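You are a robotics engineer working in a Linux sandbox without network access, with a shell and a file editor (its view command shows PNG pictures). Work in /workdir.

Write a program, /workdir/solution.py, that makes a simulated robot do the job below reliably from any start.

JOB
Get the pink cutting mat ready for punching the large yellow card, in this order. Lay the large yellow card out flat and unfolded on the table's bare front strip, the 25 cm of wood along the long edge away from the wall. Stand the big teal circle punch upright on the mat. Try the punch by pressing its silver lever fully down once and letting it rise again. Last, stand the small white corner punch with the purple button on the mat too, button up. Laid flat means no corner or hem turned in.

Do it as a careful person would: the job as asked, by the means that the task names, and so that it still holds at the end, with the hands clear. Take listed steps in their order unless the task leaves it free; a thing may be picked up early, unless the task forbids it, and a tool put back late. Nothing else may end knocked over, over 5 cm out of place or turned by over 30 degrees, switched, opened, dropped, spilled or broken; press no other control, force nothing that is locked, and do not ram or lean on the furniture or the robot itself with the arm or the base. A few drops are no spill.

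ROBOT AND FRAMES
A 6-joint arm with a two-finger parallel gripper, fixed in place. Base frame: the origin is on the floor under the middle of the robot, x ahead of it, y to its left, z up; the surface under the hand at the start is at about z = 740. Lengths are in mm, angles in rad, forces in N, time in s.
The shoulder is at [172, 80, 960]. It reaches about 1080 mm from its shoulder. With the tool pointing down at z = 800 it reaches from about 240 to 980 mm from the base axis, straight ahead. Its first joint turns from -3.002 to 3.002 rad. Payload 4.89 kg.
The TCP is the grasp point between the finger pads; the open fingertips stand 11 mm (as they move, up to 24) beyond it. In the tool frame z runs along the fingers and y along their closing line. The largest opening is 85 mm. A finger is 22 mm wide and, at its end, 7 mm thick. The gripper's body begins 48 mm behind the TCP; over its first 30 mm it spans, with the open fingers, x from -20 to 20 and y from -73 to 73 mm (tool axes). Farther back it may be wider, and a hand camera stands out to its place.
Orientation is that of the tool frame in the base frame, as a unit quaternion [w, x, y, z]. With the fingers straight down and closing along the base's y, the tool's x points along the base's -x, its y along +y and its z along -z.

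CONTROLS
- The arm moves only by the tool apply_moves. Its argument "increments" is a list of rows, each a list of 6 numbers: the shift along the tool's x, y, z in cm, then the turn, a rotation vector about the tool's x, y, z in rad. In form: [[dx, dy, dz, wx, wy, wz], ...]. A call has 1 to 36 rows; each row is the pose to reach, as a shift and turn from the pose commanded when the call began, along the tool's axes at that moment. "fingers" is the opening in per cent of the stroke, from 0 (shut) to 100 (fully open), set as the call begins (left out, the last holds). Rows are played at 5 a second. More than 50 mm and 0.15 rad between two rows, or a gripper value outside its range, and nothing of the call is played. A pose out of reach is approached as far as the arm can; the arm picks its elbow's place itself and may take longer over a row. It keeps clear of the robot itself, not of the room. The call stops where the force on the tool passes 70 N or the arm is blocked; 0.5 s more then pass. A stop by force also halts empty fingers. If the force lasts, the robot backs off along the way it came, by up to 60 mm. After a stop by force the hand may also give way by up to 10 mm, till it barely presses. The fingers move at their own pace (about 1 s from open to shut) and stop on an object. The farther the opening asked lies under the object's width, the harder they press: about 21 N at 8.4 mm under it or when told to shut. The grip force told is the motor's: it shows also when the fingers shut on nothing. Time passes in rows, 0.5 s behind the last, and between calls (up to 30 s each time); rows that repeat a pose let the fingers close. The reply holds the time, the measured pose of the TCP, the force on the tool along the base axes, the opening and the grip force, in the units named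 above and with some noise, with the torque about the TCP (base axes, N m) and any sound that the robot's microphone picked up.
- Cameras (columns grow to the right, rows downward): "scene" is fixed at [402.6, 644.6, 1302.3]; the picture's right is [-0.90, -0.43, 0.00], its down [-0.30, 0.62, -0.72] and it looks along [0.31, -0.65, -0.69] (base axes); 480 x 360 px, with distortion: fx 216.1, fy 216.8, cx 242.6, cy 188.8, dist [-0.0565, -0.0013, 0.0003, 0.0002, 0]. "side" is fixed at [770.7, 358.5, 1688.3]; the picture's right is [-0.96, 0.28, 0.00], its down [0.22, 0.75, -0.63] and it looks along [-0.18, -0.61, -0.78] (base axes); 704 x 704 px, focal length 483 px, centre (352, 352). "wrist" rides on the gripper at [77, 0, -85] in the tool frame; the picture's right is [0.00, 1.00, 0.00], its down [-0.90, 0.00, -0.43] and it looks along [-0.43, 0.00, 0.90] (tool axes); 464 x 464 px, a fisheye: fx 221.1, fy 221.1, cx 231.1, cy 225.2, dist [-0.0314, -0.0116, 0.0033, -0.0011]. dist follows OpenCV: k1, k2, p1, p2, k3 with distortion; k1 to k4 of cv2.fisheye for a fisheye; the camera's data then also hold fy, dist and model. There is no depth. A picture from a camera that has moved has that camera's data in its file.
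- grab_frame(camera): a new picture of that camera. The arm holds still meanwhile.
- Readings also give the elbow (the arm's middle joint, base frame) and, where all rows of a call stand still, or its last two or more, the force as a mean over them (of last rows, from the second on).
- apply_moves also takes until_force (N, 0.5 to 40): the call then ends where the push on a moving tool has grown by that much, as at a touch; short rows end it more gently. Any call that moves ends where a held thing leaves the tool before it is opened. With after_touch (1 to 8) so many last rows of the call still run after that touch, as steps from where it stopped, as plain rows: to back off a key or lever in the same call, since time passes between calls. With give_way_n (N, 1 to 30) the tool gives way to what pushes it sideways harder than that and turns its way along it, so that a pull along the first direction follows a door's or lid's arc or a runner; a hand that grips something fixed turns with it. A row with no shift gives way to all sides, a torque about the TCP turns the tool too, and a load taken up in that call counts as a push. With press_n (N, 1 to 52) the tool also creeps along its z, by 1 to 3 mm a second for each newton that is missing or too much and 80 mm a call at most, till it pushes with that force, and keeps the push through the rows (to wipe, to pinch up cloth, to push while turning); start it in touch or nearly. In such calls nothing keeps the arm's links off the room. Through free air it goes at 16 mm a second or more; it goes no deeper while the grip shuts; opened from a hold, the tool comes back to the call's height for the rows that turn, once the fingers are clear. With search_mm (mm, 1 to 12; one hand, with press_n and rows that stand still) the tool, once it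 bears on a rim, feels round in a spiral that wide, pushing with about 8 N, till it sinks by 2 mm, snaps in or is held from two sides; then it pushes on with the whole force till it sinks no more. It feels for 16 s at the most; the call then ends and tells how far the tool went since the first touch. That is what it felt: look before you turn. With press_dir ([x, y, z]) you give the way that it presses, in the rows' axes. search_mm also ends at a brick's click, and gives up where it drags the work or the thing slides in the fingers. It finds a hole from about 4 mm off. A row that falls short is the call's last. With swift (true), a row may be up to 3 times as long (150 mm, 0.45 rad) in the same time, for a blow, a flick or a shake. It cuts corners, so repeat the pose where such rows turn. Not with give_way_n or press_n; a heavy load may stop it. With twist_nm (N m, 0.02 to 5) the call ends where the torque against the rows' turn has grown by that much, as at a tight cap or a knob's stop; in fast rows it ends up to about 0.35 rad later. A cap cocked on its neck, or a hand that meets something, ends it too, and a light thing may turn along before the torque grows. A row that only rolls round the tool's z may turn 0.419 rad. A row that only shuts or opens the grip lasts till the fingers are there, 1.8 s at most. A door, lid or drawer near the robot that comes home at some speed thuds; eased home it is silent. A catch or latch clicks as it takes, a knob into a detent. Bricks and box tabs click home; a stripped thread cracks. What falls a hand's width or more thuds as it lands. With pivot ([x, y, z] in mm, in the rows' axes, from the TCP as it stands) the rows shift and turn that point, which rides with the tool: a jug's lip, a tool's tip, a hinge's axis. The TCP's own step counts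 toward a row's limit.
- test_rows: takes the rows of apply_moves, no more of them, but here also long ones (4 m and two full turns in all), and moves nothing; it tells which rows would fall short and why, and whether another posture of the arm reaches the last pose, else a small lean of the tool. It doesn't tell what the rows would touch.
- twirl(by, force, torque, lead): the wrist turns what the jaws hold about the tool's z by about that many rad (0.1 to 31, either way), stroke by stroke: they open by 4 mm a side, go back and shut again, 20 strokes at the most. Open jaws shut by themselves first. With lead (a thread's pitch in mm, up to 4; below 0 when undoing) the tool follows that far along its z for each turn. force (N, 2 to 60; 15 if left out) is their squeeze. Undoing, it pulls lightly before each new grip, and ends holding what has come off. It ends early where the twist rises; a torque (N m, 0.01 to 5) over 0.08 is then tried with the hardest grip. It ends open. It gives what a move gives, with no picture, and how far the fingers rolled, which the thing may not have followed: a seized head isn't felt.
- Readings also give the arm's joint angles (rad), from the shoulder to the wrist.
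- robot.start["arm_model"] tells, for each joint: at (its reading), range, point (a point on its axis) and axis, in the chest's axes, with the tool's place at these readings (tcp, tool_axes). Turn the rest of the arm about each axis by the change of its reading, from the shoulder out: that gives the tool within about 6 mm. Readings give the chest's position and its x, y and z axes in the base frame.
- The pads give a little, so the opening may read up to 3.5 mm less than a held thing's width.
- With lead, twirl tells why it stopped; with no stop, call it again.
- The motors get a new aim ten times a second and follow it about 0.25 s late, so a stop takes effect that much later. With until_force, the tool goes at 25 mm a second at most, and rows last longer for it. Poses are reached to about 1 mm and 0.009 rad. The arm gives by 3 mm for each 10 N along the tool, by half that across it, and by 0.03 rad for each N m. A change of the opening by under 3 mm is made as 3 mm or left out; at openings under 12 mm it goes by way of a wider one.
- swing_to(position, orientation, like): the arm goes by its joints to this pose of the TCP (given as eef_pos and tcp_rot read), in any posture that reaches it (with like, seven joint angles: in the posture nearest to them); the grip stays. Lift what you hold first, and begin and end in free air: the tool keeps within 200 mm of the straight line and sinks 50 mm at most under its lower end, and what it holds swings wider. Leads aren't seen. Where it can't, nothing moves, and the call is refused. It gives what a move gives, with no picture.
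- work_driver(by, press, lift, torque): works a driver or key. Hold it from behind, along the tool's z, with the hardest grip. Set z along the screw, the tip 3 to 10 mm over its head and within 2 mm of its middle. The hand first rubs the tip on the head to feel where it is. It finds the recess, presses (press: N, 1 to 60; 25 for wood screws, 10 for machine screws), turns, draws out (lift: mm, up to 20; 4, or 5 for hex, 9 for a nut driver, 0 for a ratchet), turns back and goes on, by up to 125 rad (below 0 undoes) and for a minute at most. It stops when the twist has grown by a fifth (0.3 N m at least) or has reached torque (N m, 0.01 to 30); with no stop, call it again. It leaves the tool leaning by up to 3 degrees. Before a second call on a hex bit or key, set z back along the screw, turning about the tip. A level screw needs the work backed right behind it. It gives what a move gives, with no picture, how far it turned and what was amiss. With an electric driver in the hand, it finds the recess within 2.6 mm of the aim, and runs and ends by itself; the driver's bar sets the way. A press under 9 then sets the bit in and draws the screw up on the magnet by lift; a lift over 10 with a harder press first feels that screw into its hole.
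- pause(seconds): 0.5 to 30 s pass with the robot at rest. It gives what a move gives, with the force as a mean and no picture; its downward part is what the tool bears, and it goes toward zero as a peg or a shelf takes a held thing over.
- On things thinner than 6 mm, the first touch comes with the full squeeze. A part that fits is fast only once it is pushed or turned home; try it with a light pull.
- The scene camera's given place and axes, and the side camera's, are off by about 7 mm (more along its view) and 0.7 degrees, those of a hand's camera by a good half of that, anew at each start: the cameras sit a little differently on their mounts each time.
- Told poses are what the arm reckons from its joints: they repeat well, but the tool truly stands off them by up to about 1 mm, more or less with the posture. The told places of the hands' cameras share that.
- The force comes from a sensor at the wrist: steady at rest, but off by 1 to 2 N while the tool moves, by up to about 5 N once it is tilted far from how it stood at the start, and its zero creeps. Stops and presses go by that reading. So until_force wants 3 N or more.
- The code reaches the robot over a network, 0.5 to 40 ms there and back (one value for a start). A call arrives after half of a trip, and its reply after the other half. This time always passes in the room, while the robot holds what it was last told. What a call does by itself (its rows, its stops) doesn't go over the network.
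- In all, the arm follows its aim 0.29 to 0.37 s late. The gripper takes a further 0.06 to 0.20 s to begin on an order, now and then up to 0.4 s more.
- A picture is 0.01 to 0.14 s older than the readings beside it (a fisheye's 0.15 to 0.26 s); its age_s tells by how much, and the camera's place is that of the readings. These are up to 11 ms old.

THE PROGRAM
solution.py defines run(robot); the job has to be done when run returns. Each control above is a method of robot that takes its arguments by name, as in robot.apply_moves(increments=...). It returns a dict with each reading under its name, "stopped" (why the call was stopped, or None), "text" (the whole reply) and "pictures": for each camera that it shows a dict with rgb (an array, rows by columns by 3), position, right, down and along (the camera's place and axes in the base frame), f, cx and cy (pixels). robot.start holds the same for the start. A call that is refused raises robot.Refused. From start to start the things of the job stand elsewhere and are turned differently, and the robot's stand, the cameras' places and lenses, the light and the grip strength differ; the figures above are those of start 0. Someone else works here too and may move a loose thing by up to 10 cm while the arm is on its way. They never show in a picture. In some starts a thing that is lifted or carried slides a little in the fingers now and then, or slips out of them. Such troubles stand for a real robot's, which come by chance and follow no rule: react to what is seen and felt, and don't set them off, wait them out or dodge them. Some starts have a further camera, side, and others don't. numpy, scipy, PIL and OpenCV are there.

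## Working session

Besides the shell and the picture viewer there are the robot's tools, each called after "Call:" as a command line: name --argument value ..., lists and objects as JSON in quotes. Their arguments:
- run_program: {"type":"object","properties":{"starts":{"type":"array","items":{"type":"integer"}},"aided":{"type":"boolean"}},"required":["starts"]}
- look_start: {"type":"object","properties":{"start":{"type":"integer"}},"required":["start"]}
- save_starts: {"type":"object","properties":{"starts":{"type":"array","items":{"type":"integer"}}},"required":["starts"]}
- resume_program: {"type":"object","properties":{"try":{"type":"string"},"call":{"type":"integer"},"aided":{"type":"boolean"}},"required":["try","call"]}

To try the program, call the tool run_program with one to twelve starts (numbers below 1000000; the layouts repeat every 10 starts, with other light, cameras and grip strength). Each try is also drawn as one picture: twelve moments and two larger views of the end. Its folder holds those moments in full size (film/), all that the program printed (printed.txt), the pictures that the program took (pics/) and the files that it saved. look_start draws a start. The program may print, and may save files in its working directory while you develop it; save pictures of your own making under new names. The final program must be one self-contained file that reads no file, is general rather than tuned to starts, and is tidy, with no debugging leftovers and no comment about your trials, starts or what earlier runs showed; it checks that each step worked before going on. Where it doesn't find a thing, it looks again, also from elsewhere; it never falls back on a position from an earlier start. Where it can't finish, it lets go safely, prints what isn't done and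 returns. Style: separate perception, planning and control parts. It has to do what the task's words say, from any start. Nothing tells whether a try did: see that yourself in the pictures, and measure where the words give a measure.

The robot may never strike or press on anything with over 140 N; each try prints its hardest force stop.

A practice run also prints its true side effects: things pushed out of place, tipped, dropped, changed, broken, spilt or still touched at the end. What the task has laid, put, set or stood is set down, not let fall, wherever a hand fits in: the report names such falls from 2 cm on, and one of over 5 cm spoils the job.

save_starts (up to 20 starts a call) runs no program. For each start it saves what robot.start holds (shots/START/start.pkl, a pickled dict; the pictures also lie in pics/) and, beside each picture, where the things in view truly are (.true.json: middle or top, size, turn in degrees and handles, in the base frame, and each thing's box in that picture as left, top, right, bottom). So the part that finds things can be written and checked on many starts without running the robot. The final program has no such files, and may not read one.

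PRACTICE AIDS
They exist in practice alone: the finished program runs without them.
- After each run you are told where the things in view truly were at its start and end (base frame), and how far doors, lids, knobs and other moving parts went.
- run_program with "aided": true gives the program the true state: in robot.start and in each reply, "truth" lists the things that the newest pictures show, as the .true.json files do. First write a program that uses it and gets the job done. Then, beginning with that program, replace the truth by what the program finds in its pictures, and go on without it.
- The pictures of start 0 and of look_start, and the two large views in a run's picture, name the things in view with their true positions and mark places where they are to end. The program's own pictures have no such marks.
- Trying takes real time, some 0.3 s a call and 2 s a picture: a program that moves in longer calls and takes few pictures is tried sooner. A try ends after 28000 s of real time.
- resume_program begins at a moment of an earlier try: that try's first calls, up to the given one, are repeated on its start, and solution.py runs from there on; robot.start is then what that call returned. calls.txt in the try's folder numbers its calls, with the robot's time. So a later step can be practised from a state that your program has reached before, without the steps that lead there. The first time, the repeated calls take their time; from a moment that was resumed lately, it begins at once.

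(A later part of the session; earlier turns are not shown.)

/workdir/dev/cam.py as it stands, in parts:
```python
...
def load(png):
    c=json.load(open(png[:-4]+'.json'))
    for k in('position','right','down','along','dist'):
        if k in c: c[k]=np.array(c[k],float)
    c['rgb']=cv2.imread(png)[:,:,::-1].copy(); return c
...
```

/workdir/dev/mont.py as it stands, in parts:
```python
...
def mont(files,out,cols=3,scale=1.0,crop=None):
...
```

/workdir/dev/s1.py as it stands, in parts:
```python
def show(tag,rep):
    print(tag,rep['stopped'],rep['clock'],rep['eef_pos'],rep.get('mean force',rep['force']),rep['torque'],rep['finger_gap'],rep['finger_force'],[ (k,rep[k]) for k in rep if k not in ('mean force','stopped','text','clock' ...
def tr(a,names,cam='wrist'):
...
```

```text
truly, parts that move: circle punch lever turns from 0 (shut) to 24 (open) degrees: -0 at the start, -0 to -0 on the way, -0 at the end; corner rounder button slides from 0 (shut) to 8 (open) mm: -0 at the start, -0 to -0 on the way, -0 at the end; embosser upper die slides from 0 (shut) to 4 (open) mm: -0 at the start, -0 to -0 on the way, -0 at the end; punch drawer slides from 0 (shut) to 92 (open) mm: 0 at the start, 0 to 0 on the way, 0 at the end; embosser lever turns from 0 (shut) to 28 (open) degrees: -0 at the start, -0 to -0 on the way, -0 at the end; circle punch ram slides from 0 (shut) to 4 (open) mm: -0 at the start, -0 to -0 on the way, -0 at the end; stars drawer slides from 0 (shut) to 100 (open) mm: 0 at the start, 0 to 0 on the way, 0 at the end; tags drawer slides from 0 (shut) to 100 (open) mm: 0 at the start, 0 to 0 on the way, 0 at the end

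start 7: the program ran to its end; ended at 24 s after 20 calls; force stops 0; side effects: none; picture: runs/006_start7/film.png
truly, at the start (base frame, mm): perforated card middle [743.0, -254.0, 744.0], its own corners [[672.0, -151.0, 742.0], [664.0, -351.0, 742.0], [814.0, -357.0, 742.0], [822.0, -157.0, 742.0]], 100% lying open; table front strip top [410.0, -250.0, 740.0], turned -90.0 degrees; circle punch middle [1052.0, -71.0, 781.0], turned -90.0 degrees; pink cutting mat top [750.0, -250.0, 742.0], turned -90.0 degrees; circle punch lever middle [1076.0, -71.0, 850.0], turned to -0.0 degrees (shut 0.0, open 24.0); corner rounder middle [375.0, -537.0, 755.0], turned -161.0 degrees; perforated card middle [645.0, 185.0, 742.0], its own corners [[567.0, 282.0, 740.0], [574.0, 82.0, 740.0], [723.0, 88.0, 740.0], [717.0, 287.0, 740.0]], 100% lying open
truly, at the end (base frame, mm): perforated card middle [743.0, -254.0, 744.0], its own corners [[672.0, -151.0, 742.0], [664.0, -351.0, 742.0], [814.0, -357.0, 742.0], [822.0, -157.0, 742.0]], 100% lying open; table front strip top [410.0, -250.0, 740.0], turned -90.0 degrees; circle punch middle [1052.0, -71.0, 781.0], turned -90.0 degrees; pink cutting mat top [750.0, -250.0, 742.0], turned -90.0 degrees; circle punch lever middle [1076.0, -71.0, 850.0], turned to -0.0 degrees (shut 0.0, open 24.0); corner rounder middle [375.0, -537.0, 755.0], turned -161.0 degrees; punch drawer middle [994.0, -71.0, 748.0], slid to 0.0 (shut 0.0, open 92.0); embosser lever middle [1079.0, -230.0, 835.0], turned to -0.0 degrees (shut 0.0, open 28.0); stars drawer middle [1072.0, 111.0, 850.0], slid to 0.0 (shut 0.0, open 100.0); tags drawer middle [1072.0, 111.0, 804.0], slid to 0.0 (shut 0.0, open 100.0); embosser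 upper die middle [1035.0, -230.0, 767.0], slid to -0.0 (shut 0.0, open 4.0); paper scrap middle [945.0, 35.0, 741.0], its own corners [[910.0, 49.0, 740.0], [973.0, 9.0, 742.0], [980.0, 21.0, 742.0], [917.0, 61.0, 740.0]], 100% lying open; seal embosser middle [1076.0, -230.0, 774.0], turned -90.0 degrees; finished thank-you card middle [1085.0, 160.0, 884.0], its own corners [[1059.0, 221.0, 884.0], [1038.0, 113.0, 886.0], [1111.0, 99.0, 884.0], [1132.0, 207.0, 884.0]], 100% lying open; spares drawer middle [1072.0, 111.0, 758.0], slid to 0.0 (shut 0.0, open 100.0); desk chest middle [1085.0, 160.0, 812.0], turned -90.0 degrees
truly, parts that move: circle punch lever turns from 0 (shut) to 24 (open) degrees: -0 at the start, -0 to -0 on the way, -0 at the end; corner rounder button slides from 0 (shut) to 8 (open) mm: -0 at the start, -0 to -0 on the way, -0 at the end; embosser upper die slides from 0 (shut) to 4 (open) mm: -0 at the start, -0 to -0 on the way, -0 at the end; embosser lever turns from 0 (shut) to 28 (open) degrees: -0 at the start, -0 to -0 on the way, -0 at the end; punch drawer slides from 0 (shut) to 92 (open) mm: 0 at the start, 0 to 0 on the way, 0 at the end; circle punch ram slides from 0 (shut) to 4 (open) mm: -0 at the start, -0 to -0 on the way, -0 at the end; stars drawer slides from 0 (shut) to 100 (open) mm: 0 at the start, 0 to 0 on the way, 0 at the end; tags drawer slides from 0 (shut) to 100 (open) mm: 0 at the start, 0 to 0 on the way, 0 at the end

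start 8: the program ran to its end; ended at 23 s after 20 calls; force stops 0; side effects: none; picture: runs/006_start8/film.png
truly, at the start (base frame, mm): perforated card middle [693.0, -204.0, 744.0], its own corners [[622.0, -101.0, 742.0], [614.0, -300.0, 742.0], [764.0, -306.0, 742.0], [772.0, -107.0, 742.0]], 100% lying open; table front strip top [360.0, -200.0, 740.0], turned -90.0 degrees; circle punch middle [1023.0, -64.0, 781.0], turned 77.0 degrees; pink cutting mat top [700.0, -200.0, 742.0], turned -90.0 degrees; circle punch lever middle [1001.0, -58.0, 850.0], turned to -0.0 degrees (shut 0.0, open 24.0); corner rounder middle [389.0, -324.0, 755.0], turned 97.0 degrees; corner rounder button middle [369.0, -326.0, 779.0], slid to -0.0 (shut 0.0, open 8.0); paper strip middle [600.0, -464.0, 740.0], its own corners [[502.0, -428.0, 740.0], [695.0, -510.0, 740.0], [699.0, -501.0, 740.0], [506.0, -419.0, 740.0]], 100% lying open; paper folding stick middle [585.0, -575.0, 743.0], turned -4.0 degrees
truly, at the end (base frame, mm): perforated card middle [693.0, -204.0, 744.0], its own corners [[622.0, -101.0, 742.0], [614.0, -300.0, 742.0], [764.0, -306.0, 742.0], [772.0, -107.0, 742.0]], 100% lying open; table front strip top [360.0, -200.0, 740.0], turned -90.0 degrees; circle punch middle [1023.0, -64.0, 781.0], turned 77.0 degrees; pink cutting mat top [700.0, -200.0, 742.0], turned -90.0 degrees; circle punch lever middle [1001.0, -58.0, 850.0], turned to -0.0 degrees (shut 0.0, open 24.0); corner rounder middle [389.0, -324.0, 755.0], turned 97.0 degrees; embosser lever middle [1029.0, -180.0, 835.0], turned to -0.0 degrees (shut 0.0, open 28.0); circle punch ram middle [1055.0, -71.0, 777.0], slid to -0.0 (shut 0.0, open 4.0);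 embosser upper die middle [985.0, -180.0, 767.0], slid to -0.0 (shut 0.0, open 4.0); punch drawer middle [1080.0, -77.0, 748.0], slid to 0.0 (shut 0.0, open 92.0); seal embosser middle [1026.0, -180.0, 774.0], turned -90.0 degrees; stars drawer middle [1022.0, 161.0, 850.0], slid to 0.0 (shut 0.0, open 100.0); tags drawer middle [1022.0, 161.0, 804.0], slid to 0.0 (shut 0.0, open 100.0); paper scrap middle [895.0, 85.0, 741.0], its own corners [[860.0, 99.0, 740.0], [923.0, 59.0, 742.0], [930.0, 71.0, 742.0], [867.0, 111.0, 740.0]], 100% lying open; finished thank-you card middle [1035.0, 210.0, 884.0], its own corners [[1009.0, 271.0, 884.0], [988.0, 163.0, 886.0], [1061.0, 149.0, 884.0], [1082.0, 257.0, 884.0]], 100% lying open; spares drawer middle [1022.0, 161.0, 758.0], slid to 0.0 (shut 0.0, open 100.0)
truly, parts that move: circle punch lever turns from 0 (shut) to 24 (open) degrees: -0 at the start, -0 to -0 on the way, -0 at the end; corner rounder button slides from 0 (shut) to 8 (open) mm: -0 at the start, -0 to -0 on the way, -0 at the end; embosser upper die slides from 0 (shut) to 4 (open) mm: -0 at the start, -0 to -0 on the way, -0 at the end; embosser lever turns from 0 (shut) to 28 (open) degrees: -0 at the start, -0 to -0 on the way, -0 at the end; circle punch ram slides from 0 (shut) to 4 (open) mm: -0 at the start, -0 to -0 on the way, -0 at the end; stars drawer slides from 0 (shut) to 100 (open) mm: 0 at the start, 0 to 0 on the way, 0 at the end; punch drawer slides from 0 (shut) to 92 (open) mm: 0 at the start, 0 to 0 on the way, 0 at the end; tags drawer slides from 0 (shut) to 100 (open) mm: 0 at the start, 0 to 0 on the way, 0 at the end

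start 9: the program ran to its end; ended at 25 s after 20 calls; force stops 0; side effects: none; picture: runs/006_start9/film.png
truly, at the start (base frame, mm): perforated card middle [643.0, -304.0, 744.0], its own corners [[572.0, -201.0, 742.0], [564.0, -401.0, 742.0], [714.0, -407.0, 742.0], [722.0, -207.0, 742.0]], 100% lying open; table front strip top [310.0, -300.0, 740.0], turned -90.0 degrees; circle punch middle [951.0, -137.0, 781.0], turned -61.0 degrees; pink cutting mat top [650.0, -300.0, 742.0], turned -90.0 degrees; circle punch lever middle [972.0, -126.0, 850.0], turned to -0.0 degrees (shut 0.0, open 24.0); corner rounder middle [334.0, -814.0, 755.0], turned -155.0 degrees; perforated card middle [545.0, 135.0, 742.0], its own corners [[467.0, 232.0, 740.0], [474.0, 32.0, 740.0], [623.0, 38.0, 740.0], [617.0, 237.0, 740.0]], 100% lying open; postcard middle [705.0, 120.0, 740.0], its own corners [[667.0, 201.0, 740.0], [644.0, 55.0, 742.0], [743.0, 39.0, 740.0], [766.0, 185.0, 740.0]], 100% lying open; message slip middle [590.0, 310.0, 740.0], its own corners [[573.0, 360.0, 742.0], [553.0, 272.0, 740.0], [607.0, 260.0, 740.0], [627.0, 348.0, 740.0]], 100% lying open; paper square middle [695.0, 285.0, 740.0], its own corners [[642.0, 305.0, 740.0], [675.0, 232.0, 742.0], [748.0, 265.0, 740.0], [715.0, 338.0, 740.0]], 100% lying open; steel ruler middle [651.0, -129.0, 742.0], turned 179.0 degrees; message slip middle [495.0, 315.0, 740.0], its own corners [[457.0, 352.0, 740.0], [479.0, 265.0, 742.0], [533.0, 278.0, 740.0], [511.0, 365.0, 740.0]], 100% lying open; paper scrap middle [845.0, -15.0, 741.0], its own corners [[810.0, -1.0, 740.0], [873.0, -41.0, 742.0], [880.0, -29.0, 742.0], [817.0, 11.0, 740.0]], 100% lying open; finished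 thank-you card middle [985.0, 110.0, 884.0], its own corners [[959.0, 171.0, 884.0], [938.0, 63.0, 886.0], [1011.0, 49.0, 884.0], [1032.0, 157.0, 884.0]], 100% lying open; stars drawer middle [972.0, 61.0, 850.0], slid to 0.0 (shut 0.0, open 100.0); hearts drawer middle [972.0, 158.0, 850.0], slid to 0.0 (shut 0.0, open 100.0)
truly, at the end (base frame, mm): perforated card middle [643.0, -304.0, 744.0], its own corners [[572.0, -201.0, 742.0], [564.0, -401.0, 742.0], [714.0, -407.0, 742.0], [722.0, -207.0, 742.0]], 100% lying open; table front strip top [310.0, -300.0, 740.0], turned -90.0 degrees; circle punch middle [951.0, -137.0, 781.0], turned -61.0 degrees; pink cutting mat top [650.0, -300.0, 742.0], turned -90.0 degrees; circle punch lever middle [972.0, -126.0, 850.0], turned to -0.0 degrees (shut 0.0, open 24.0); corner rounder middle [344.0, -890.0, 755.0], turned -159.0 degrees; circle punch ram middle [923.0, -153.0, 777.0], slid to -0.0 (shut 0.0, open 4.0); embosser lever middle [979.0, -280.0, 835.0], turned to -0.0 degrees (shut 0.0, open 28.0); punch drawer middle [900.0, -166.0, 748.0], slid to 0.0 (shut 0.0, open 92.0); stars drawer middle [972.0, 61.0, 850.0], slid to 0.0 (shut 0.0, open 100.0); embosser upper die middle [935.0, -280.0, 767.0], slid to -0.0 (shut 0.0, open 4.0); tags drawer middle [972.0, 61.0, 804.0], slid to 0.0 (shut 0.0, open 100.0); seal embosser middle [976.0, -280.0, 774.0], turned -90.0 degrees; finished thank-you card middle [985.0, 110.0, 884.0], its own corners [[959.0, 171.0, 884.0], [938.0, 63.0, 886.0], [1011.0, 49.0, 884.0], [1032.0, 157.0, 884.0]], 100% lying open; paper scrap middle [845.0, -15.0, 741.0], its own corners [[810.0, -1.0, 740.0], [873.0, -41.0, 742.0], [880.0, -29.0, 742.0], [817.0, 11.0, 740.0]],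 100% lying open; spares drawer middle [972.0, 61.0, 758.0], slid to 0.0 (shut 0.0, open 100.0)
truly, parts that move: circle punch lever turns from 0 (shut) to 24 (open) degrees: -0 at the start, -0 to -0 on the way, -0 at the end; stars drawer slides from 0 (shut) to 100 (open) mm: 0 at the start, 0 to 0 on the way, 0 at the end; hearts drawer slides from 0 (shut) to 100 (open) mm: 0 at the start, 0 to 0 on the way, 0 at the end; corner rounder button slides from 0 (shut) to 8 (open) mm: -0 at the start, -0 to -0 on the way, -0 at the end; embosser upper die slides from 0 (shut) to 4 (open) mm: -0 at the start, -0 to -0 on the way, -0 at the end; punch drawer slides from 0 (shut) to 92 (open) mm: 0 at the start, 0 to 0 on the way, 0 at the end; circle punch ram slides from 0 (shut) to 4 (open) mm: -0 at the start, -0 to -0 on the way, -0 at the end; embosser lever turns from 0 (shut) to 28 (open) degrees: -0 at the start, -0 to -0 on the way, -0 at the end

start 26: the program ran to its end; ended at 23 s after 20 calls; force stops 0; side effects: none; picture: runs/006_start26/film.png
truly, at the start (base frame, mm): perforated card middle [743.0, -304.0, 744.0], its own corners [[672.0, -201.0, 742.0], [664.0, -401.0, 742.0], [814.0, -407.0, 742.0], [822.0, -207.0, 742.0]], 100% lying open; table front strip top [410.0, -300.0, 740.0], turned -90.0 degrees; circle punch middle [1047.0, -130.0, 781.0], turned -90.0 degrees; pink cutting mat top [750.0, -300.0, 742.0], turned -90.0 degrees; circle punch lever middle [1071.0, -130.0, 850.0], turned to -0.0 degrees (shut 0.0, open 24.0); corner rounder middle [460.0, -504.0, 755.0], turned -155.0 degrees; message slip middle [595.0, 315.0, 740.0], its own corners [[557.0, 352.0, 740.0], [579.0, 265.0, 742.0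], [633.0, 278.0, 740.0], [611.0, 365.0, 740.0]], 100% lying open; perforated card middle [645.0, 135.0, 742.0], its own corners [[567.0, 232.0, 740.0], [574.0, 32.0, 740.0], [723.0, 38.0, 740.0], [717.0, 237.0, 740.0]], 100% lying open; message slip middle [690.0, 310.0, 740.0], its own corners [[673.0, 360.0, 742.0], [653.0, 272.0, 740.0], [707.0, 260.0, 740.0], [727.0, 348.0, 740.0]], 100% lying open; bookmark middle [640.0, 420.0, 740.0], its own corners [[573.0, 389.0, 741.0], [712.0, 406.0, 740.0], [707.0, 451.0, 740.0], [568.0, 434.0, 741.0]], 100% lying open; paper square middle [795.0, 285.0, 740.0], its own corners [[742.0, 305.0, 740.0], [775.0, 232.0, 742.0], [848.0, 265.0, 740.0], [815.0, 338.0, 740.0]], 100% lying open; postcard middle [805.0, 120.0, 740.0], its own corners [[767.0, 201.0, 740.0], [744.0, 55.0, 742.0], [843.0, 39.0, 740.0], [866.0, 185.0, 740.0]], 100% lying open
truly, at the end (base frame, mm): perforated card middle [743.0, -304.0, 744.0], its own corners [[672.0, -201.0, 742.0], [664.0, -401.0, 742.0], [814.0, -407.0, 742.0], [822.0, -207.0, 742.0]], 100% lying open; table front strip top [410.0, -300.0, 740.0], turned -90.0 degrees; circle punch middle [1047.0, -130.0, 781.0], turned -90.0 degrees; pink cutting mat top [750.0, -300.0, 742.0], turned -90.0 degrees; circle punch lever middle [1071.0, -130.0, 850.0], turned to -0.0 degrees (shut 0.0, open 24.0); corner rounder middle [460.0, -504.0, 755.0], turned -155.0 degrees; circle punch ram middle [1015.0, -130.0, 777.0], slid to -0.0 (shut 0.0, open 4.0); embosser lever middle [1079.0, -280.0, 835.0], turned to -0.0 degrees (shut 0.0, open 28.0); punch drawer middle [989.0, -130.0, 748.0], slid to 0.0 (shut 0.0, open 92.0); stars drawer middle [1072.0, 61.0, 850.0], slid to 0.0 (shut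 0.0, open 100.0); embosser upper die middle [1035.0, -280.0, 767.0], slid to -0.0 (shut 0.0, open 4.0); tags drawer middle [1072.0, 61.0, 804.0], slid to 0.0 (shut 0.0, open 100.0); seal embosser middle [1076.0, -280.0, 774.0], turned -90.0 degrees; paper scrap middle [945.0, -15.0, 741.0], its own corners [[910.0, -1.0, 740.0], [973.0, -41.0, 742.0], [980.0, -29.0, 742.0], [917.0, 11.0, 740.0]], 100% lying open; finished thank-you card middle [1085.0, 110.0, 884.0], its own corners [[1059.0, 171.0, 884.0], [1038.0, 63.0, 886.0], [1111.0, 49.0, 884.0], [1132.0, 157.0, 884.0]], 100% lying open; spares drawer middle [1072.0, 61.0, 758.0], slid to 0.0 (shut 0.0, open 100.0)
truly, parts that move: circle punch lever turns from 0 (shut) to 24 (open) degrees: -0 at the start, -0 to -0 on the way, -0 at the end; corner rounder button slides from 0 (shut) to 8 (open) mm: -0 at the start, -0 to -0 on the way, -0 at the end; embosser upper die slides from 0 (shut) to 4 (open) mm: -0 at the start, -0 to -0 on the way, -0 at the end; punch drawer slides from 0 (shut) to 92 (open) mm: 0 at the start, 0 to 0 on the way, 0 at the end; embosser lever turns from 0 (shut) to 28 (open) degrees: -0 at the start, -0 to -0 on the way, -0 at the end; circle punch ram slides from 0 (shut) to 4 (open) mm: -0 at the start, -0 to -0 on the way, -0 at the end; stars drawer slides from 0 (shut) to 100 (open) mm: 0 at the start, 0 to 0 on the way, 0 at the end; tags drawer slides from 0 (shut) to 100 (open) mm: 0 at the start, 0 to 0 on the way, 0 at the end

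start 38: the program ran to its end; ended at 24 s after 20 calls; force stops 0; side effects: none; picture: runs/006_start38/film.png
truly, at the start (base frame, mm): perforated card middle [693.0, -204.0, 744.0], its own corners [[622.0, -101.0, 742.0], [614.0, -300.0, 742.0], [764.0, -306.0, 742.0], [772.0, -107.0, 742.0]], 100% lying open; table front strip top [360.0, -200.0, 740.0], turned -90.0 degrees; circle punch middle [1023.0, -64.0, 781.0], turned 77.0 degrees; pink cutting mat top [700.0, -200.0, 742.0], turned -90.0 degrees; circle punch lever middle [1001.0, -58.0, 850.0], turned to -0.0 degrees (shut 0.0, open 24.0); corner rounder middle [389.0, -324.0, 755.0], turned 97.0 degrees; corner rounder button middle [369.0, -326.0, 779.0], slid to -0.0 (shut 0.0, open 8.0); paper strip middle [600.0, -464.0, 740.0], its own corners [[502.0, -428.0, 740.0], [695.0, -510.0, 740.0], [699.0, -501.0, 740.0], [506.0, -419.0, 740.0]], 100% lying open
truly, at the end (base frame, mm): perforated card middle [693.0, -204.0, 744.0], its own corners [[622.0, -101.0, 742.0], [614.0, -300.0, 742.0], [764.0, -306.0, 742.0], [772.0, -107.0, 742.0]], 100% lying open; table front strip top [360.0, -200.0, 740.0], turned -90.0 degrees; circle punch middle [1023.0, -64.0, 781.0], turned 77.0 degrees; pink cutting mat top [700.0, -200.0, 742.0], turned -90.0 degrees; circle punch lever middle [1001.0, -58.0, 850.0], turned to -0.0 degrees (shut 0.0, open 24.0); corner rounder middle [389.0, -324.0, 755.0], turned 97.0 degrees; embosser lever middle [1029.0, -180.0, 835.0], turned to -0.0 degrees (shut 0.0, open 28.0); circle punch ram middle [1055.0, -71.0, 777.0], slid to -0.0 (shut 0.0, open 4.0); embosser upper die middle [985.0, -180.0, 767.0], slid to -0.0 (shut 0.0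, open 4.0); punch drawer middle [1080.0, -77.0, 748.0], slid to 0.0 (shut 0.0, open 92.0); seal embosser middle [1026.0, -180.0, 774.0], turned -90.0 degrees; stars drawer middle [1022.0, 161.0, 850.0], slid to 0.0 (shut 0.0, open 100.0); tags drawer middle [1022.0, 161.0, 804.0], slid to 0.0 (shut 0.0, open 100.0); paper scrap middle [895.0, 85.0, 741.0], its own corners [[860.0, 99.0, 740.0], [923.0, 59.0, 742.0], [930.0, 71.0, 742.0], [867.0, 111.0, 740.0]], 100% lying open; finished thank-you card middle [1035.0, 210.0, 884.0], its own corners [[1009.0, 271.0, 884.0], [988.0, 163.0, 886.0], [1061.0, 149.0, 884.0], [1082.0, 257.0, 884.0]], 100% lying open; spares drawer middle [1022.0, 161.0, 758.0], slid to 0.0 (shut 0.0, open 100.0)
truly, parts that move: circle punch lever turns from 0 (shut) to 24 (open) degrees: -0 at the start, -0 to -0 on the way, -0 at the end; corner rounder button slides from 0 (shut) to 8 (open) mm: -0 at the start, -0 to -0 on the way, -0 at the end; embosser upper die slides from 0 (shut) to 4 (open) mm: -0 at the start, -0 to -0 on the way, -0 at the end; embosser lever turns from 0 (shut) to 28 (open) degrees: -0 at the start, -0 to -0 on the way, -0 at the end; circle punch ram slides from 0 (shut) to 4 (open) mm: -0 at the start, -0 to -0 on the way, -0 at the end; stars drawer slides from 0 (shut) to 100 (open) mm: 0 at the start, 0 to 0 on the way, 0 at the end; punch drawer slides from 0 (shut) to 92 (open) mm: 0 at the start, 0 to 0 on the way, 0 at the end; tags drawer slides from 0 (shut) to 100 (open) mm: 0 at the start, 0 to 0 on the way, 0 at the end
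```

```bash
cd /workdir; ls runs; ls runs/*start38
```

```text
002_start0
003_start3
004_start3
005_start7
006_start0
006_start1
006_start2
006_start26
006_start3
006_start38
006_start4
006_start5
006_start6
006_start7
006_start8
006_start9
calls.txt
film
film.png
log.pkl
pics
printed.txt
solution.py
```

```bash
cd /workdir; cat > dev/data.py <<'E'
import pickle,glob
def logs(pat='runs/006_*'):
    out={}
    for d in sorted(glob.glob(pat)):
        out[int(d.split('start')[1])]=pickle.load(open(d+'/log.pkl','rb'))['log']
    return dict(sorted(out.items()))
E
python3 - <<'E'
import sys;sys.path.insert(0,'dev')
from data import *;from mont import mont
L=logs()
mont([l[1]['pic']['rgb'][:,:,::-1] for l in L.values()],'m.png',4,0.8)
mont([L[s][k]['pic']['rgb'][:,:,::-1] for s in (6,8) for k in (0,2,3,4,5,6,7,8)],'m2.png',4,0.8)
E
```

```text
(no output)
```

View /workdir/m.png

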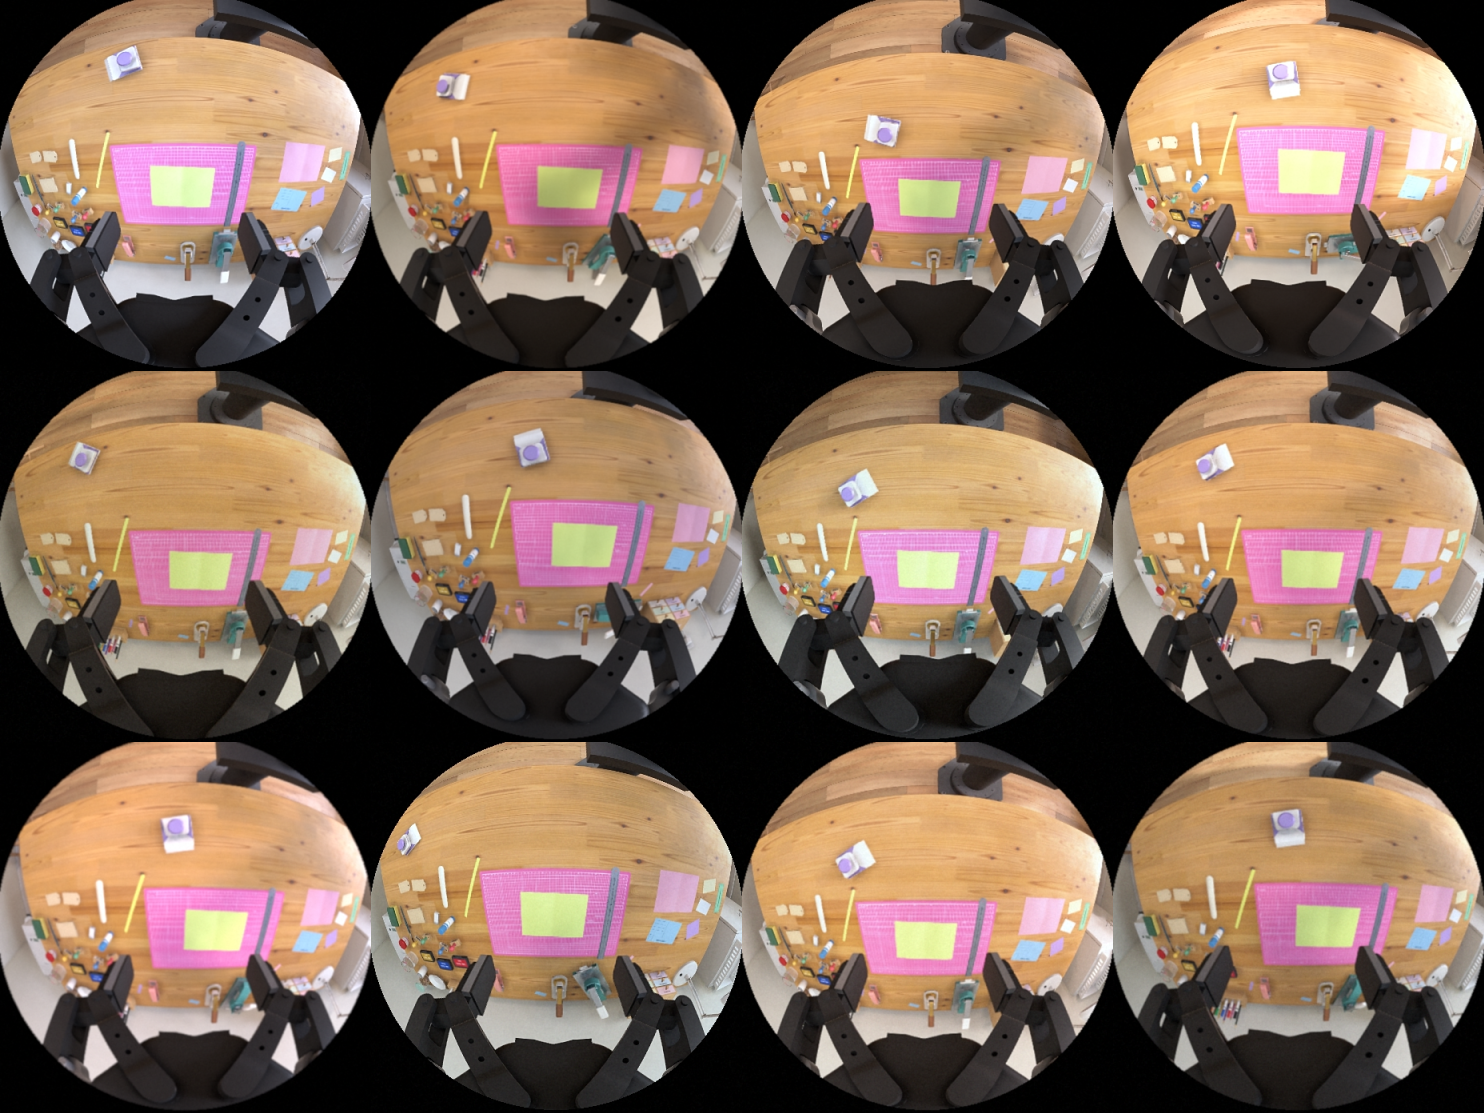

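View /workdir/m2.png

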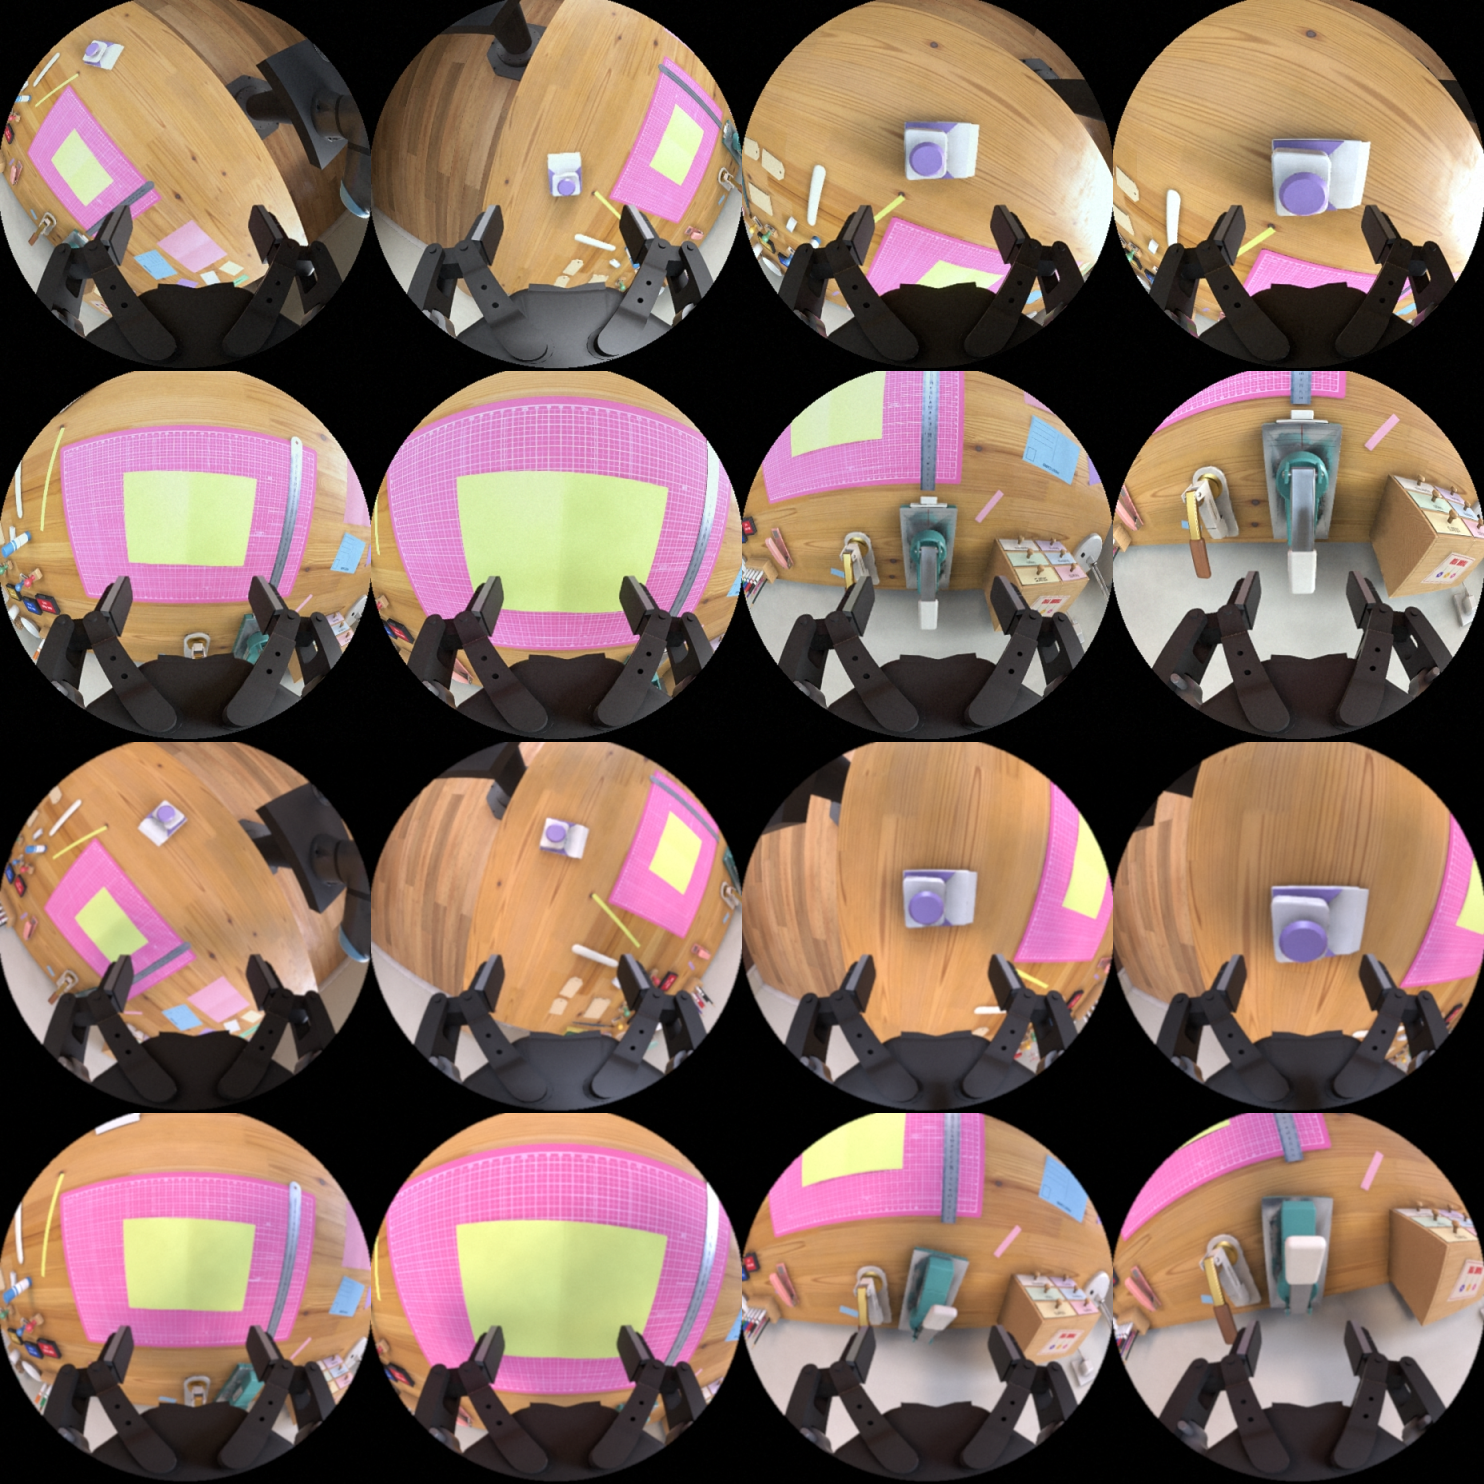

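```bash
cd /workdir; mkdir -p src; cat > src/a_head.py <<'E'
"""Get the cutting mat ready for punching the yellow card.

The card is slid onto the table's front strip under two fingertips, the circle
punch is carried to the mat and tried, and the corner punch is stood beside it.
Lengths are in mm, angles in rad, forces in N, all in the robot's base frame.
A place on the table is (x, y, heading).
"""
import heapq
import itertools

import cv2
import numpy as np
from scipy.optimize import least_squares
from scipy.spatial.transform import Rotation

TABLE_Z = 740.0
STRIP_WIDTH = 250.0
MAT_SIZE = (310.0, 450.0)           # along and across its heading
MAT_THICKNESS = 2.0
CARD_SIZE = (150.0, 200.0)
UP = np.array([0.0, 0.0, 1.0])


class Trouble(Exception):
    """A step cannot be finished."""


# ----------------------------------------------------------------------------
# Geometry
# ----------------------------------------------------------------------------

def wrap(angle, period=2 * np.pi):
    return (angle + period / 2) % period - period / 2


def unit(heading):
    return np.array([np.cos(heading), np.sin(heading)])


def turn(axis, angle):
    return Rotation.from_rotvec(np.asarray(axis, float) * angle).as_matrix()


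def tool_axes(heading, pitch=0.0):
    """Fingers down, camera looking towards the heading, tips pitched that way."""
    return turn(UP, heading) @ turn([0, -1, 0], pitch) @ np.diag([-1.0, 1.0, -1.0])


def to_base(place, points):
    """Points of a thing's own frame (ahead, left[, up]) in the base frame."""
    points = np.array(points, float)
    c, s = unit(place[2])
    points[..., :2] = points[..., :2] @ np.array([[c, s], [-s, c]]) + place[:2]
    points[..., 2:] += TABLE_Z
    return points


def to_own(place, points):
    """Points of the table top in a thing's own frame."""
    c, s = unit(place[2])
    return (np.asarray(points, float)[..., :2] - place[:2]) @ np.array([[c, -s], [s, c]])


def outline(size):
    return np.array([[-1, -1], [1, -1], [1, 1], [-1, 1]]) * np.array(size) / 2


def box(*spans):
    return np.array(list(itertools.product(*spans)), float)


def cylinder(ahead, radius, heights):
    return np.array([[ahead + radius * np.cos(a), radius * np.sin(a), h]
                     for a in np.arange(20) * np.pi / 10 for h in heights])


def fingertip_reach(gap):
    """How far the fingertips stand beyond the TCP at this opening."""
    return 24.0 - 13.0 * (gap / 85.0) ** 2

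E
cat > src/b_view.py <<'E'

# ----------------------------------------------------------------------------
# Perception: pictures
# ----------------------------------------------------------------------------

class View:
    """A picture of the wrist camera, with the place it was taken from."""

    def __init__(self, picture, tcp, axes, gap, mount=np.zeros(6)):
        self.picture = picture
        self.rgb = np.asarray(picture["rgb"], np.uint8)
        self.set_mount(mount)
        self.clear = self._clear_pixels(tcp, axes, gap)

    def set_mount(self, mount):
        """Correct the told camera by a shift and a turn in its own axes."""
        told = np.column_stack([self.picture[k] for k in ("right", "down", "along")])
        self.position = np.asarray(self.picture["position"], float) + told @ mount[:3]
        self.axes = told @ Rotation.from_rotvec(mount[3:]).as_matrix()

    def project(self, points):
        lens = self.picture
        x, y, z = np.moveaxis((points - self.position) @ self.axes, -1, 0)
        radius = np.hypot(x, y) + 1e-9
        angle = np.minimum(np.arctan2(radius, z), 1.4)
        k = lens["dist"]
        scale = angle * np.polyval([k[3], k[2], k[1], k[0], 1], angle ** 2) / radius
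        return np.stack([lens["f"] * x * scale + lens["cx"],
                         lens["fy"] * y * scale + lens["cy"]], -1)

    def shadow(self, points, height=0.0):
        """Where the lines of sight through these points meet a level plane."""
        sight = points - self.position
        stretch = (TABLE_Z + height - self.position[2]) / np.minimum(sight[..., 2:], -20.0)
        return self.position[:2] + sight[..., :2] * stretch

    def from_above(self, grid, height=0.0):
        """The picture laid onto a level plane, and which cells it shows."""
        pixels = self.project(grid.points(TABLE_Z + height)).astype(np.float32)
        image = cv2.remap(self.rgb, pixels, None, cv2.INTER_LINEAR)
        return image, cv2.remap(self.clear, pixels, None, cv2.INTER_NEAREST) > 0

    def _clear_pixels(self, tcp, axes, gap):
        """The pixels inside the lens's circle that the gripper doesn't cover."""
        rows, columns = self.rgb.shape[:2]
        clear = np.zeros((rows, columns), np.uint8)
        cv2.circle(clear, (columns // 2, rows // 2), min(rows, columns) // 2 - 10, 1, -1)
        tip, half = fingertip_reach(gap), gap / 2
        parts = [box((-38, 38), (-60, 0, 60), (-60, -95))]
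        for side in (np.array([1, 1, 1]), np.array([1, -1, 1])):
            knuckle = box((-20, 20), (half + 2, half + 34), (tip - 33,))
            parts.append(box((-12, 12), (half - 1, half + 14), (tip - 40, tip)) * side)
            parts.append(np.vstack([knuckle, box((-20, 20), (5, 75), (-62, -90))]) * side)
        for part in parts:
            corners = np.int32(self.project(part @ axes.T + tcp))
            cv2.fillConvexPoly(clear, cv2.convexHull(corners), 0)
        return cv2.erode(clear, np.ones((9, 9), np.uint8))


class Grid:
    """Square cells over the table; columns run along x and rows along y."""

    def __init__(self, low, high, step):
        self.low, self.step = np.array(low, float), step
        self.shape = tuple(np.int32((np.array(high) - self.low) / step + 1)[::-1])

    def points(self, z):
        rows, columns = np.indices(self.shape)
        flat = self.to_table(np.stack([columns, rows], -1))
        return np.dstack([flat, np.full(self.shape, z)])

    def to_table(self, cells):
        return np.asarray(cells) * self.step + self.low

    def to_cells(self, points):
        return (np.asarray(points)[..., :2] - self.low) / self.step

    def paint(self, canvas, points, value):
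        """Fill the convex hull of the points."""
        hull = cv2.convexHull(np.int32(np.round(self.to_cells(points) * 16)))
        cv2.fillConvexPoly(canvas, hull, value, shift=4)


def grey(image):
    return cv2.cvtColor(image, cv2.COLOR_RGB2GRAY)


def calibrate_mount(views):
    """The camera's shift and turn on its mount that make its pictures of the table agree."""
    grid = Grid((200, -800), (950, 250), 1.5)
    sift = cv2.SIFT_create(contrastThreshold=0.015)
    features = []
    for view in views:
        image, seen = view.from_above(grid)
        inner = cv2.erode(np.uint8(seen), np.ones((15, 15), np.uint8))
        keys, descriptors = sift.detectAndCompute(grey(image), inner)
        if len(keys) > 1:
            features.append((view, grid.to_table([k.pt for k in keys]), descriptors))
    pairs = []
    for (a, spots_a, about_a), (b, spots_b, about_b) in itertools.combinations(features, 2):
        near = np.linalg.norm(spots_a[:, None] - spots_b, axis=2) < 40
        found = cv2.BFMatcher().knnMatch(about_a, about_b, 2, mask=np.uint8(near))
        good = [m[0] for m in found if len(m) == 2 and m[0].distance < 0.7 * m[1].distance]
        if good:
            pairs.append([(view, _sight_lines(view, spots)) for view, spots in (
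                (a, spots_a[[m.queryIdx for m in good]]), (b, spots_b[[m.trainIdx for m in good]]))])

    def misfit(mount):
        for view in views:
            view.set_mount(mount)
        gaps = [np.subtract(*[v.shadow(v.position + lines @ v.axes.T, 1.0) for v, lines in pair])
                for pair in pairs]
        return np.concatenate([g.ravel() for g in gaps] + [mount / np.repeat([8.0, 0.015], 3)])

    mount = np.zeros(6)
    for tolerance in (4.0, 1.5, 0.7):
        mount = least_squares(misfit, mount, loss="cauchy", f_scale=tolerance,
                              x_scale=np.repeat([1.0, 0.002], 3)).x
    misfit(mount)
    return mount


def _sight_lines(view, spots):
    return (np.column_stack([spots, np.full(len(spots), TABLE_Z)]) - view.position) @ view.axes


def find_front_edge(views):
    """The table's front edge as a place on it, headed into the table.

    The wood grain of the top falls onto the same cells from every viewpoint;
    that of the floor below doesn't.
    """
    grid = Grid((0, -850), (600, 250), 2.0)
    layers = []
    for view in views:
        image, seen = view.from_above(grid)
        level = np.log(grey(image).astype(np.float32) + 10)
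        grain = cv2.GaussianBlur(level, (0, 0), 0.8) - cv2.GaussianBlur(level, (0, 0), 2.5)
        layers.append((grain, cv2.erode(np.uint8(seen), np.ones((13, 13), np.uint8))))
    likeness, count = np.zeros((2, *grid.shape), np.float32)
    for (a, seen_a), (b, seen_b) in itertools.combinations(layers, 2):
        shared, power = (cv2.blur(term, (5, 15)) for term in (2 * a * b, a * a + b * b))
        likeness += shared / (power + 1e-6) * seen_a * seen_b
        count += seen_a * seen_b
    points, band = grid.points(0)[count > 0], 30
    likeness, count = likeness[count > 0], count[count > 0]
    best_step, best = 0.15, None
    for heading in np.radians(np.arange(-25, 25.1, 0.5)):
        depth = points[:, :2] @ unit(heading)
        bins = np.int32((depth - depth.min()) / grid.step)
        total, cells = (np.convolve(np.bincount(bins, w), np.ones(band), "valid") for w in (likeness, count))
        mean = total / np.maximum(cells, 1)
        step = (mean[band:] - mean[:-band]) * (np.minimum(cells[band:], cells[:-band]) > 200 * band)
        if step.max() > best_step:
            best_step = step.max()
            offset = depth.min() + (step.argmax() + band + 2) * grid.step
            best = np.array([*offset * unit(heading), heading])
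    return best

E
cat > dev/t_cal.py <<'E'
import sys,time;sys.path.insert(0,'dev')
from data import *;from mont import mont
exec(open('src/a_head.py').read()+open('src/b_view.py').read())
L=logs(); M={}; ims=[]
for s,l in L.items():
    V=[View(e['pic'],e['p'],e['R'],e['gap']) for e in l]
    t=time.time(); m=calibrate_mount(V[:3]); t1=time.time()-t
    t=time.time(); e=find_front_edge(V[:3]); t2=time.time()-t
    for v in V: v.set_mount(np.zeros(6))
    m2=calibrate_mount(V); M[s]=m2
    ex=l[-1]['truth']['table front strip']['top'][0]-125
    print(s,m[:3].round(1),np.degrees(m[3:]).round(2),'|',m2[:3].round(1),np.degrees(m2[3:]).round(2),'%.1f %.1f'%(t1,t2),'edge err',[round(float(to_own(e,[ex,y])[0]),1) for y in (-700,-300,100)])
    if s in (6,8):
        for v in (V[2],V[8]): 
            im=v.rgb[:,:,::-1].copy(); im[v.clear==0]=im[v.clear==0]//2+np.uint8([100,0,0]); ims.append(im)
pickle.dump(M,open('dev/mounts.pkl','wb')); mont(ims,'m.png',4,0.7)
E
python3 dev/t_cal.py
```

```text
0 [4.6 0.7 4. ] [0.12 0.08 0.21] | [ 4.9 -1.6  3.8] [-0.09  0.23 -0.13] 0.5 0.1 edge err [-0.4, 6.6, 13.5]
1 [4.9 3.7 0.4] [ 0.19 -0.46 -0.08] | [ 5.3 -0.7  4.3] [ 0.04 -0.25 -0.57] 0.2 0.1 edge err [4.7, 1.2, -2.3]
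2 [-2.5  6.1  0.5] [-0.07 -0.89  0.38] | [-1.   3.9  1.4] [-0.22 -0.57 -0.43] 0.4 0.1 edge err [18.1, 4.1, -9.8]
3 [4.8 2.1 3.8] [ 0.07 -0.04  0.18] | [ 4.2  3.  -0.3] [-0.13 -0.04  0.31] 0.5 0.1 edge err [21.4, 3.9, -13.5]
4 [2.  3.3 9. ] [ 0.27 -0.37  0.42] | [ 3.1  2.1 10.4] [ 0.25 -0.14 -0.21] 0.3 0.1 edge err [16.4, 9.4, 2.4]
5 [  4.7   0.8 -10.4] [-0.11  0.33 -0.16] | [ 3.7 -2.8 -6.2] [-0.18  0.38 -0.09] 0.3 0.1 edge err [-13.5, 4.0, 21.4]
6 [-4.3  3.7  3.2] [ 0.03 -0.06  0.15] | [-3.7  2.6  0.9] [-0.21  0.1  -0.22] 0.4 0.1 edge err [9.0, 9.0, 9.0]
7 [4.1 2.2 2.1] [-0.25 -0.26 -0.32] | [3.6 1.7 2.5] [-0.28 -0.31 -0.15] 0.3 0.1 edge err [9.0, 9.0, 9.0]
8 [-3.6 -4.4  1.2] [-0.01  0.    0.33] | [-3.9 -3.  -2.4] [-0.09  0.23 -0.03] 0.2 0.1 edge err [-3.3, -6.8, -10.3]
9 [ 0.6 -3.2  7.1] [-0.27  0.06  0.09] | [ 1.1 -3.2  3.5] [-0.48  0.16 -0.18] 0.7 0.1 edge err [2.7, -0.8, -4.3]
26 [ 1.8 -0.2 -0.2] [-0.6   0.02  0.65] | [ 2.1 -2.6  1.2] [-0.73  0.14  0.41] 0.3 0.1 edge err [16.5, 9.5, 2.5]
38 [4.9 4.1 9.4] [-0.35  0.   -0.5 ] | [3.8 2.9 8.2] [-0.55 -0.15 -0.05] 0.3 0.1 edge err [7.4, 10.9, 14.3]
```

View /workdir/m.png

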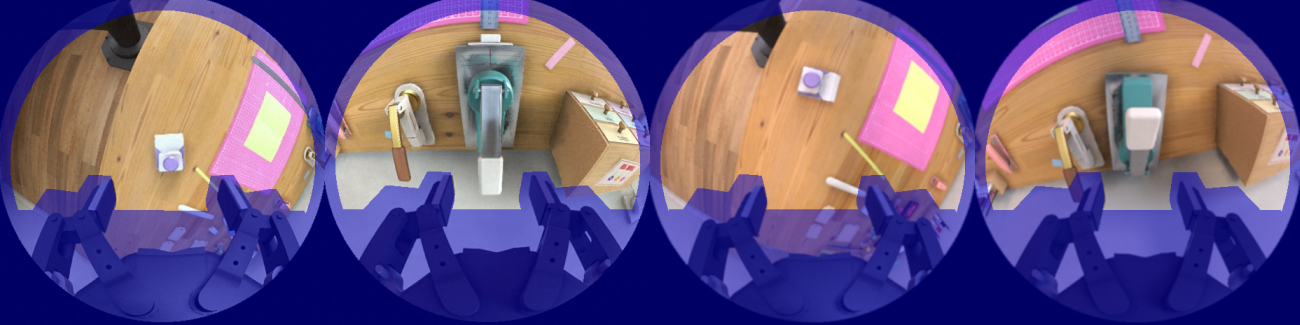

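```bash
cd /workdir; python3 - <<'E'
s=open('src/b_view.py').read()
s=s.replace("parts = [box((-38, 38), (-60, 0, 60), (-60, -95))]","parts = [box((-38, 38), (-25, 0, 25), (-60, -95))]")
open('src/b_view.py','w').write(s)
E
cat > dev/t_cal2.py <<'E'
import sys,time;sys.path.insert(0,'dev')
from data import *;from mont import mont
src=open('src/a_head.py').read()+open('src/b_view.py').read()
src=src.replace("    misfit(mount)\n    return mount","    global DBG; DBG=(pairs,misfit(mount))\n    return mount")
exec(src)
L=logs(); ims=[]
for s in (1,4,5,38):
    l=L[s]
    V=[View(e['pic'],e['p'],e['R'],e['gap']) for e in l]
    m=calibrate_mount(V); pairs,r=DBG
    print(s,m[:3].round(1),np.degrees(m[3:]).round(2),[e['pic']['age_s'] for e in l][:2])
    out=[]
    for pair in pairs:
        g=np.subtract(*[v.shadow(v.position + lines @ v.axes.T, 1.0) for v, lines in pair])
        if len(g)>25: out.append('%d-%d n%d %s %.1f'%(V.index(pair[0][0]),V.index(pair[1][0]),len(g),np.median(g,0).round(1),np.median(np.linalg.norm(g,axis=1))))
    print('   ',' | '.join(out))
    if s in (1,):
        g=Grid((100,-800),(950,250),2)
        ims=[np.where(b[...,None],a,0).astype(np.uint8)[:,:,::-1] for a,b in [v.from_above(g) for v in V[:3]]]
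mont(ims,'m.png',3,1)
E
python3 dev/t_cal2.py
```

```text
1 [ 5.3 -0.9  4.3] [ 0.02 -0.24 -0.57] [0.177, 0.192]
    0-1 n55 [-0.4  0.8] 2.1 | 0-2 n33 [-0.1 -0.4] 1.2 | 0-5 n30 [-0.4  0.1] 1.6 | 1-2 n50 [ 1.  -0.8] 3.6 | 5-6 n67 [-0.1 -0.5] 20.1
4 [ 3.   2.1 10.4] [ 0.25 -0.14 -0.2 ] [0.228, 0.212]
    0-1 n141 [0.2 0.8] 5.8 | 0-2 n71 [0.1 0.2] 3.5 | 0-3 n27 [-0.6  9.8] 14.5 | 0-5 n47 [-0.9 -0.5] 2.7 | 1-2 n100 [ 0.2 -0.5] 3.7 | 1-3 n27 [0.4 0.6] 13.3 | 1-5 n27 [-1.1 -1.4] 12.7 | 2-3 n43 [-0.2  0.5] 19.5 | 2-4 n34 [ 0.1 13.7] 22.3 | 2-5 n30 [0.1 0.2] 4.2 | 3-4 n83 [-0.4  0.1] 11.5 | 5-6 n96 [ 0.2 -0.9] 19.8 | 5-7 n46 [-0.8 -0.1] 8.7
5 [ 3.8 -2.8 -6.2] [-0.19  0.37 -0.09] [0.217, 0.217]
    0-1 n104 [-0.3 -0.3] 3.8 | 0-2 n103 [-0.  -0.6] 2.2 | 0-3 n63 [0.  0.4] 8.4 | 0-5 n75 [-0.4 -0.1] 2.1 | 1-2 n102 [ 0.4 -0.9] 3.6 | 1-3 n39 [ 0.2 -0.2] 5.0 | 1-5 n52 [-0.2 -1.4] 4.4 | 2-3 n62 [-0.2  0.8] 8.1 | 2-4 n31 [-0.4  0.5] 20.2 | 2-5 n50 [-0.1  0.3] 2.1 | 3-4 n40 [-0.4  0. ] 1.6 | 3-5 n29 [0.2 0.4] 10.1 | 5-6 n67 [ 0.4 -0.9] 11.2 | 5-7 n34 [-1.2 -0.9] 3.1 | 5-8 n27 [-0.3 -1.1] 11.5 | 7-8 n37 [ 1.1 -0.1] 1.8
38 [3.7 2.9 8.2] [-0.55 -0.15 -0.03] [0.215, 0.195]
    0-1 n123 [-0.1 -0.1] 2.9 | 0-2 n99 [ 0.  -0.4] 4.9 | 0-3 n44 [-0.1  0.4] 6.6 | 0-5 n58 [-0.7 -0.2] 3.4 | 1-2 n86 [ 0.6 -0.8] 3.4 | 1-3 n27 [0.1 1.4] 5.1 | 1-5 n41 [-1.  -2.4] 5.4 | 2-3 n33 [0.1 1.6] 3.8 | 2-4 n26 [-0.7  0.6] 15.3 | 2-5 n30 [-1.4 -1.2] 2.6 | 3-4 n66 [-0.4  0.5] 5.8 | 5-6 n83 [ 0.3 -0.5] 19.0 | 5-7 n33 [-0.2 -1.9] 10.0 | 7-8 n29 [-0.4 -1.1] 7.1
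```

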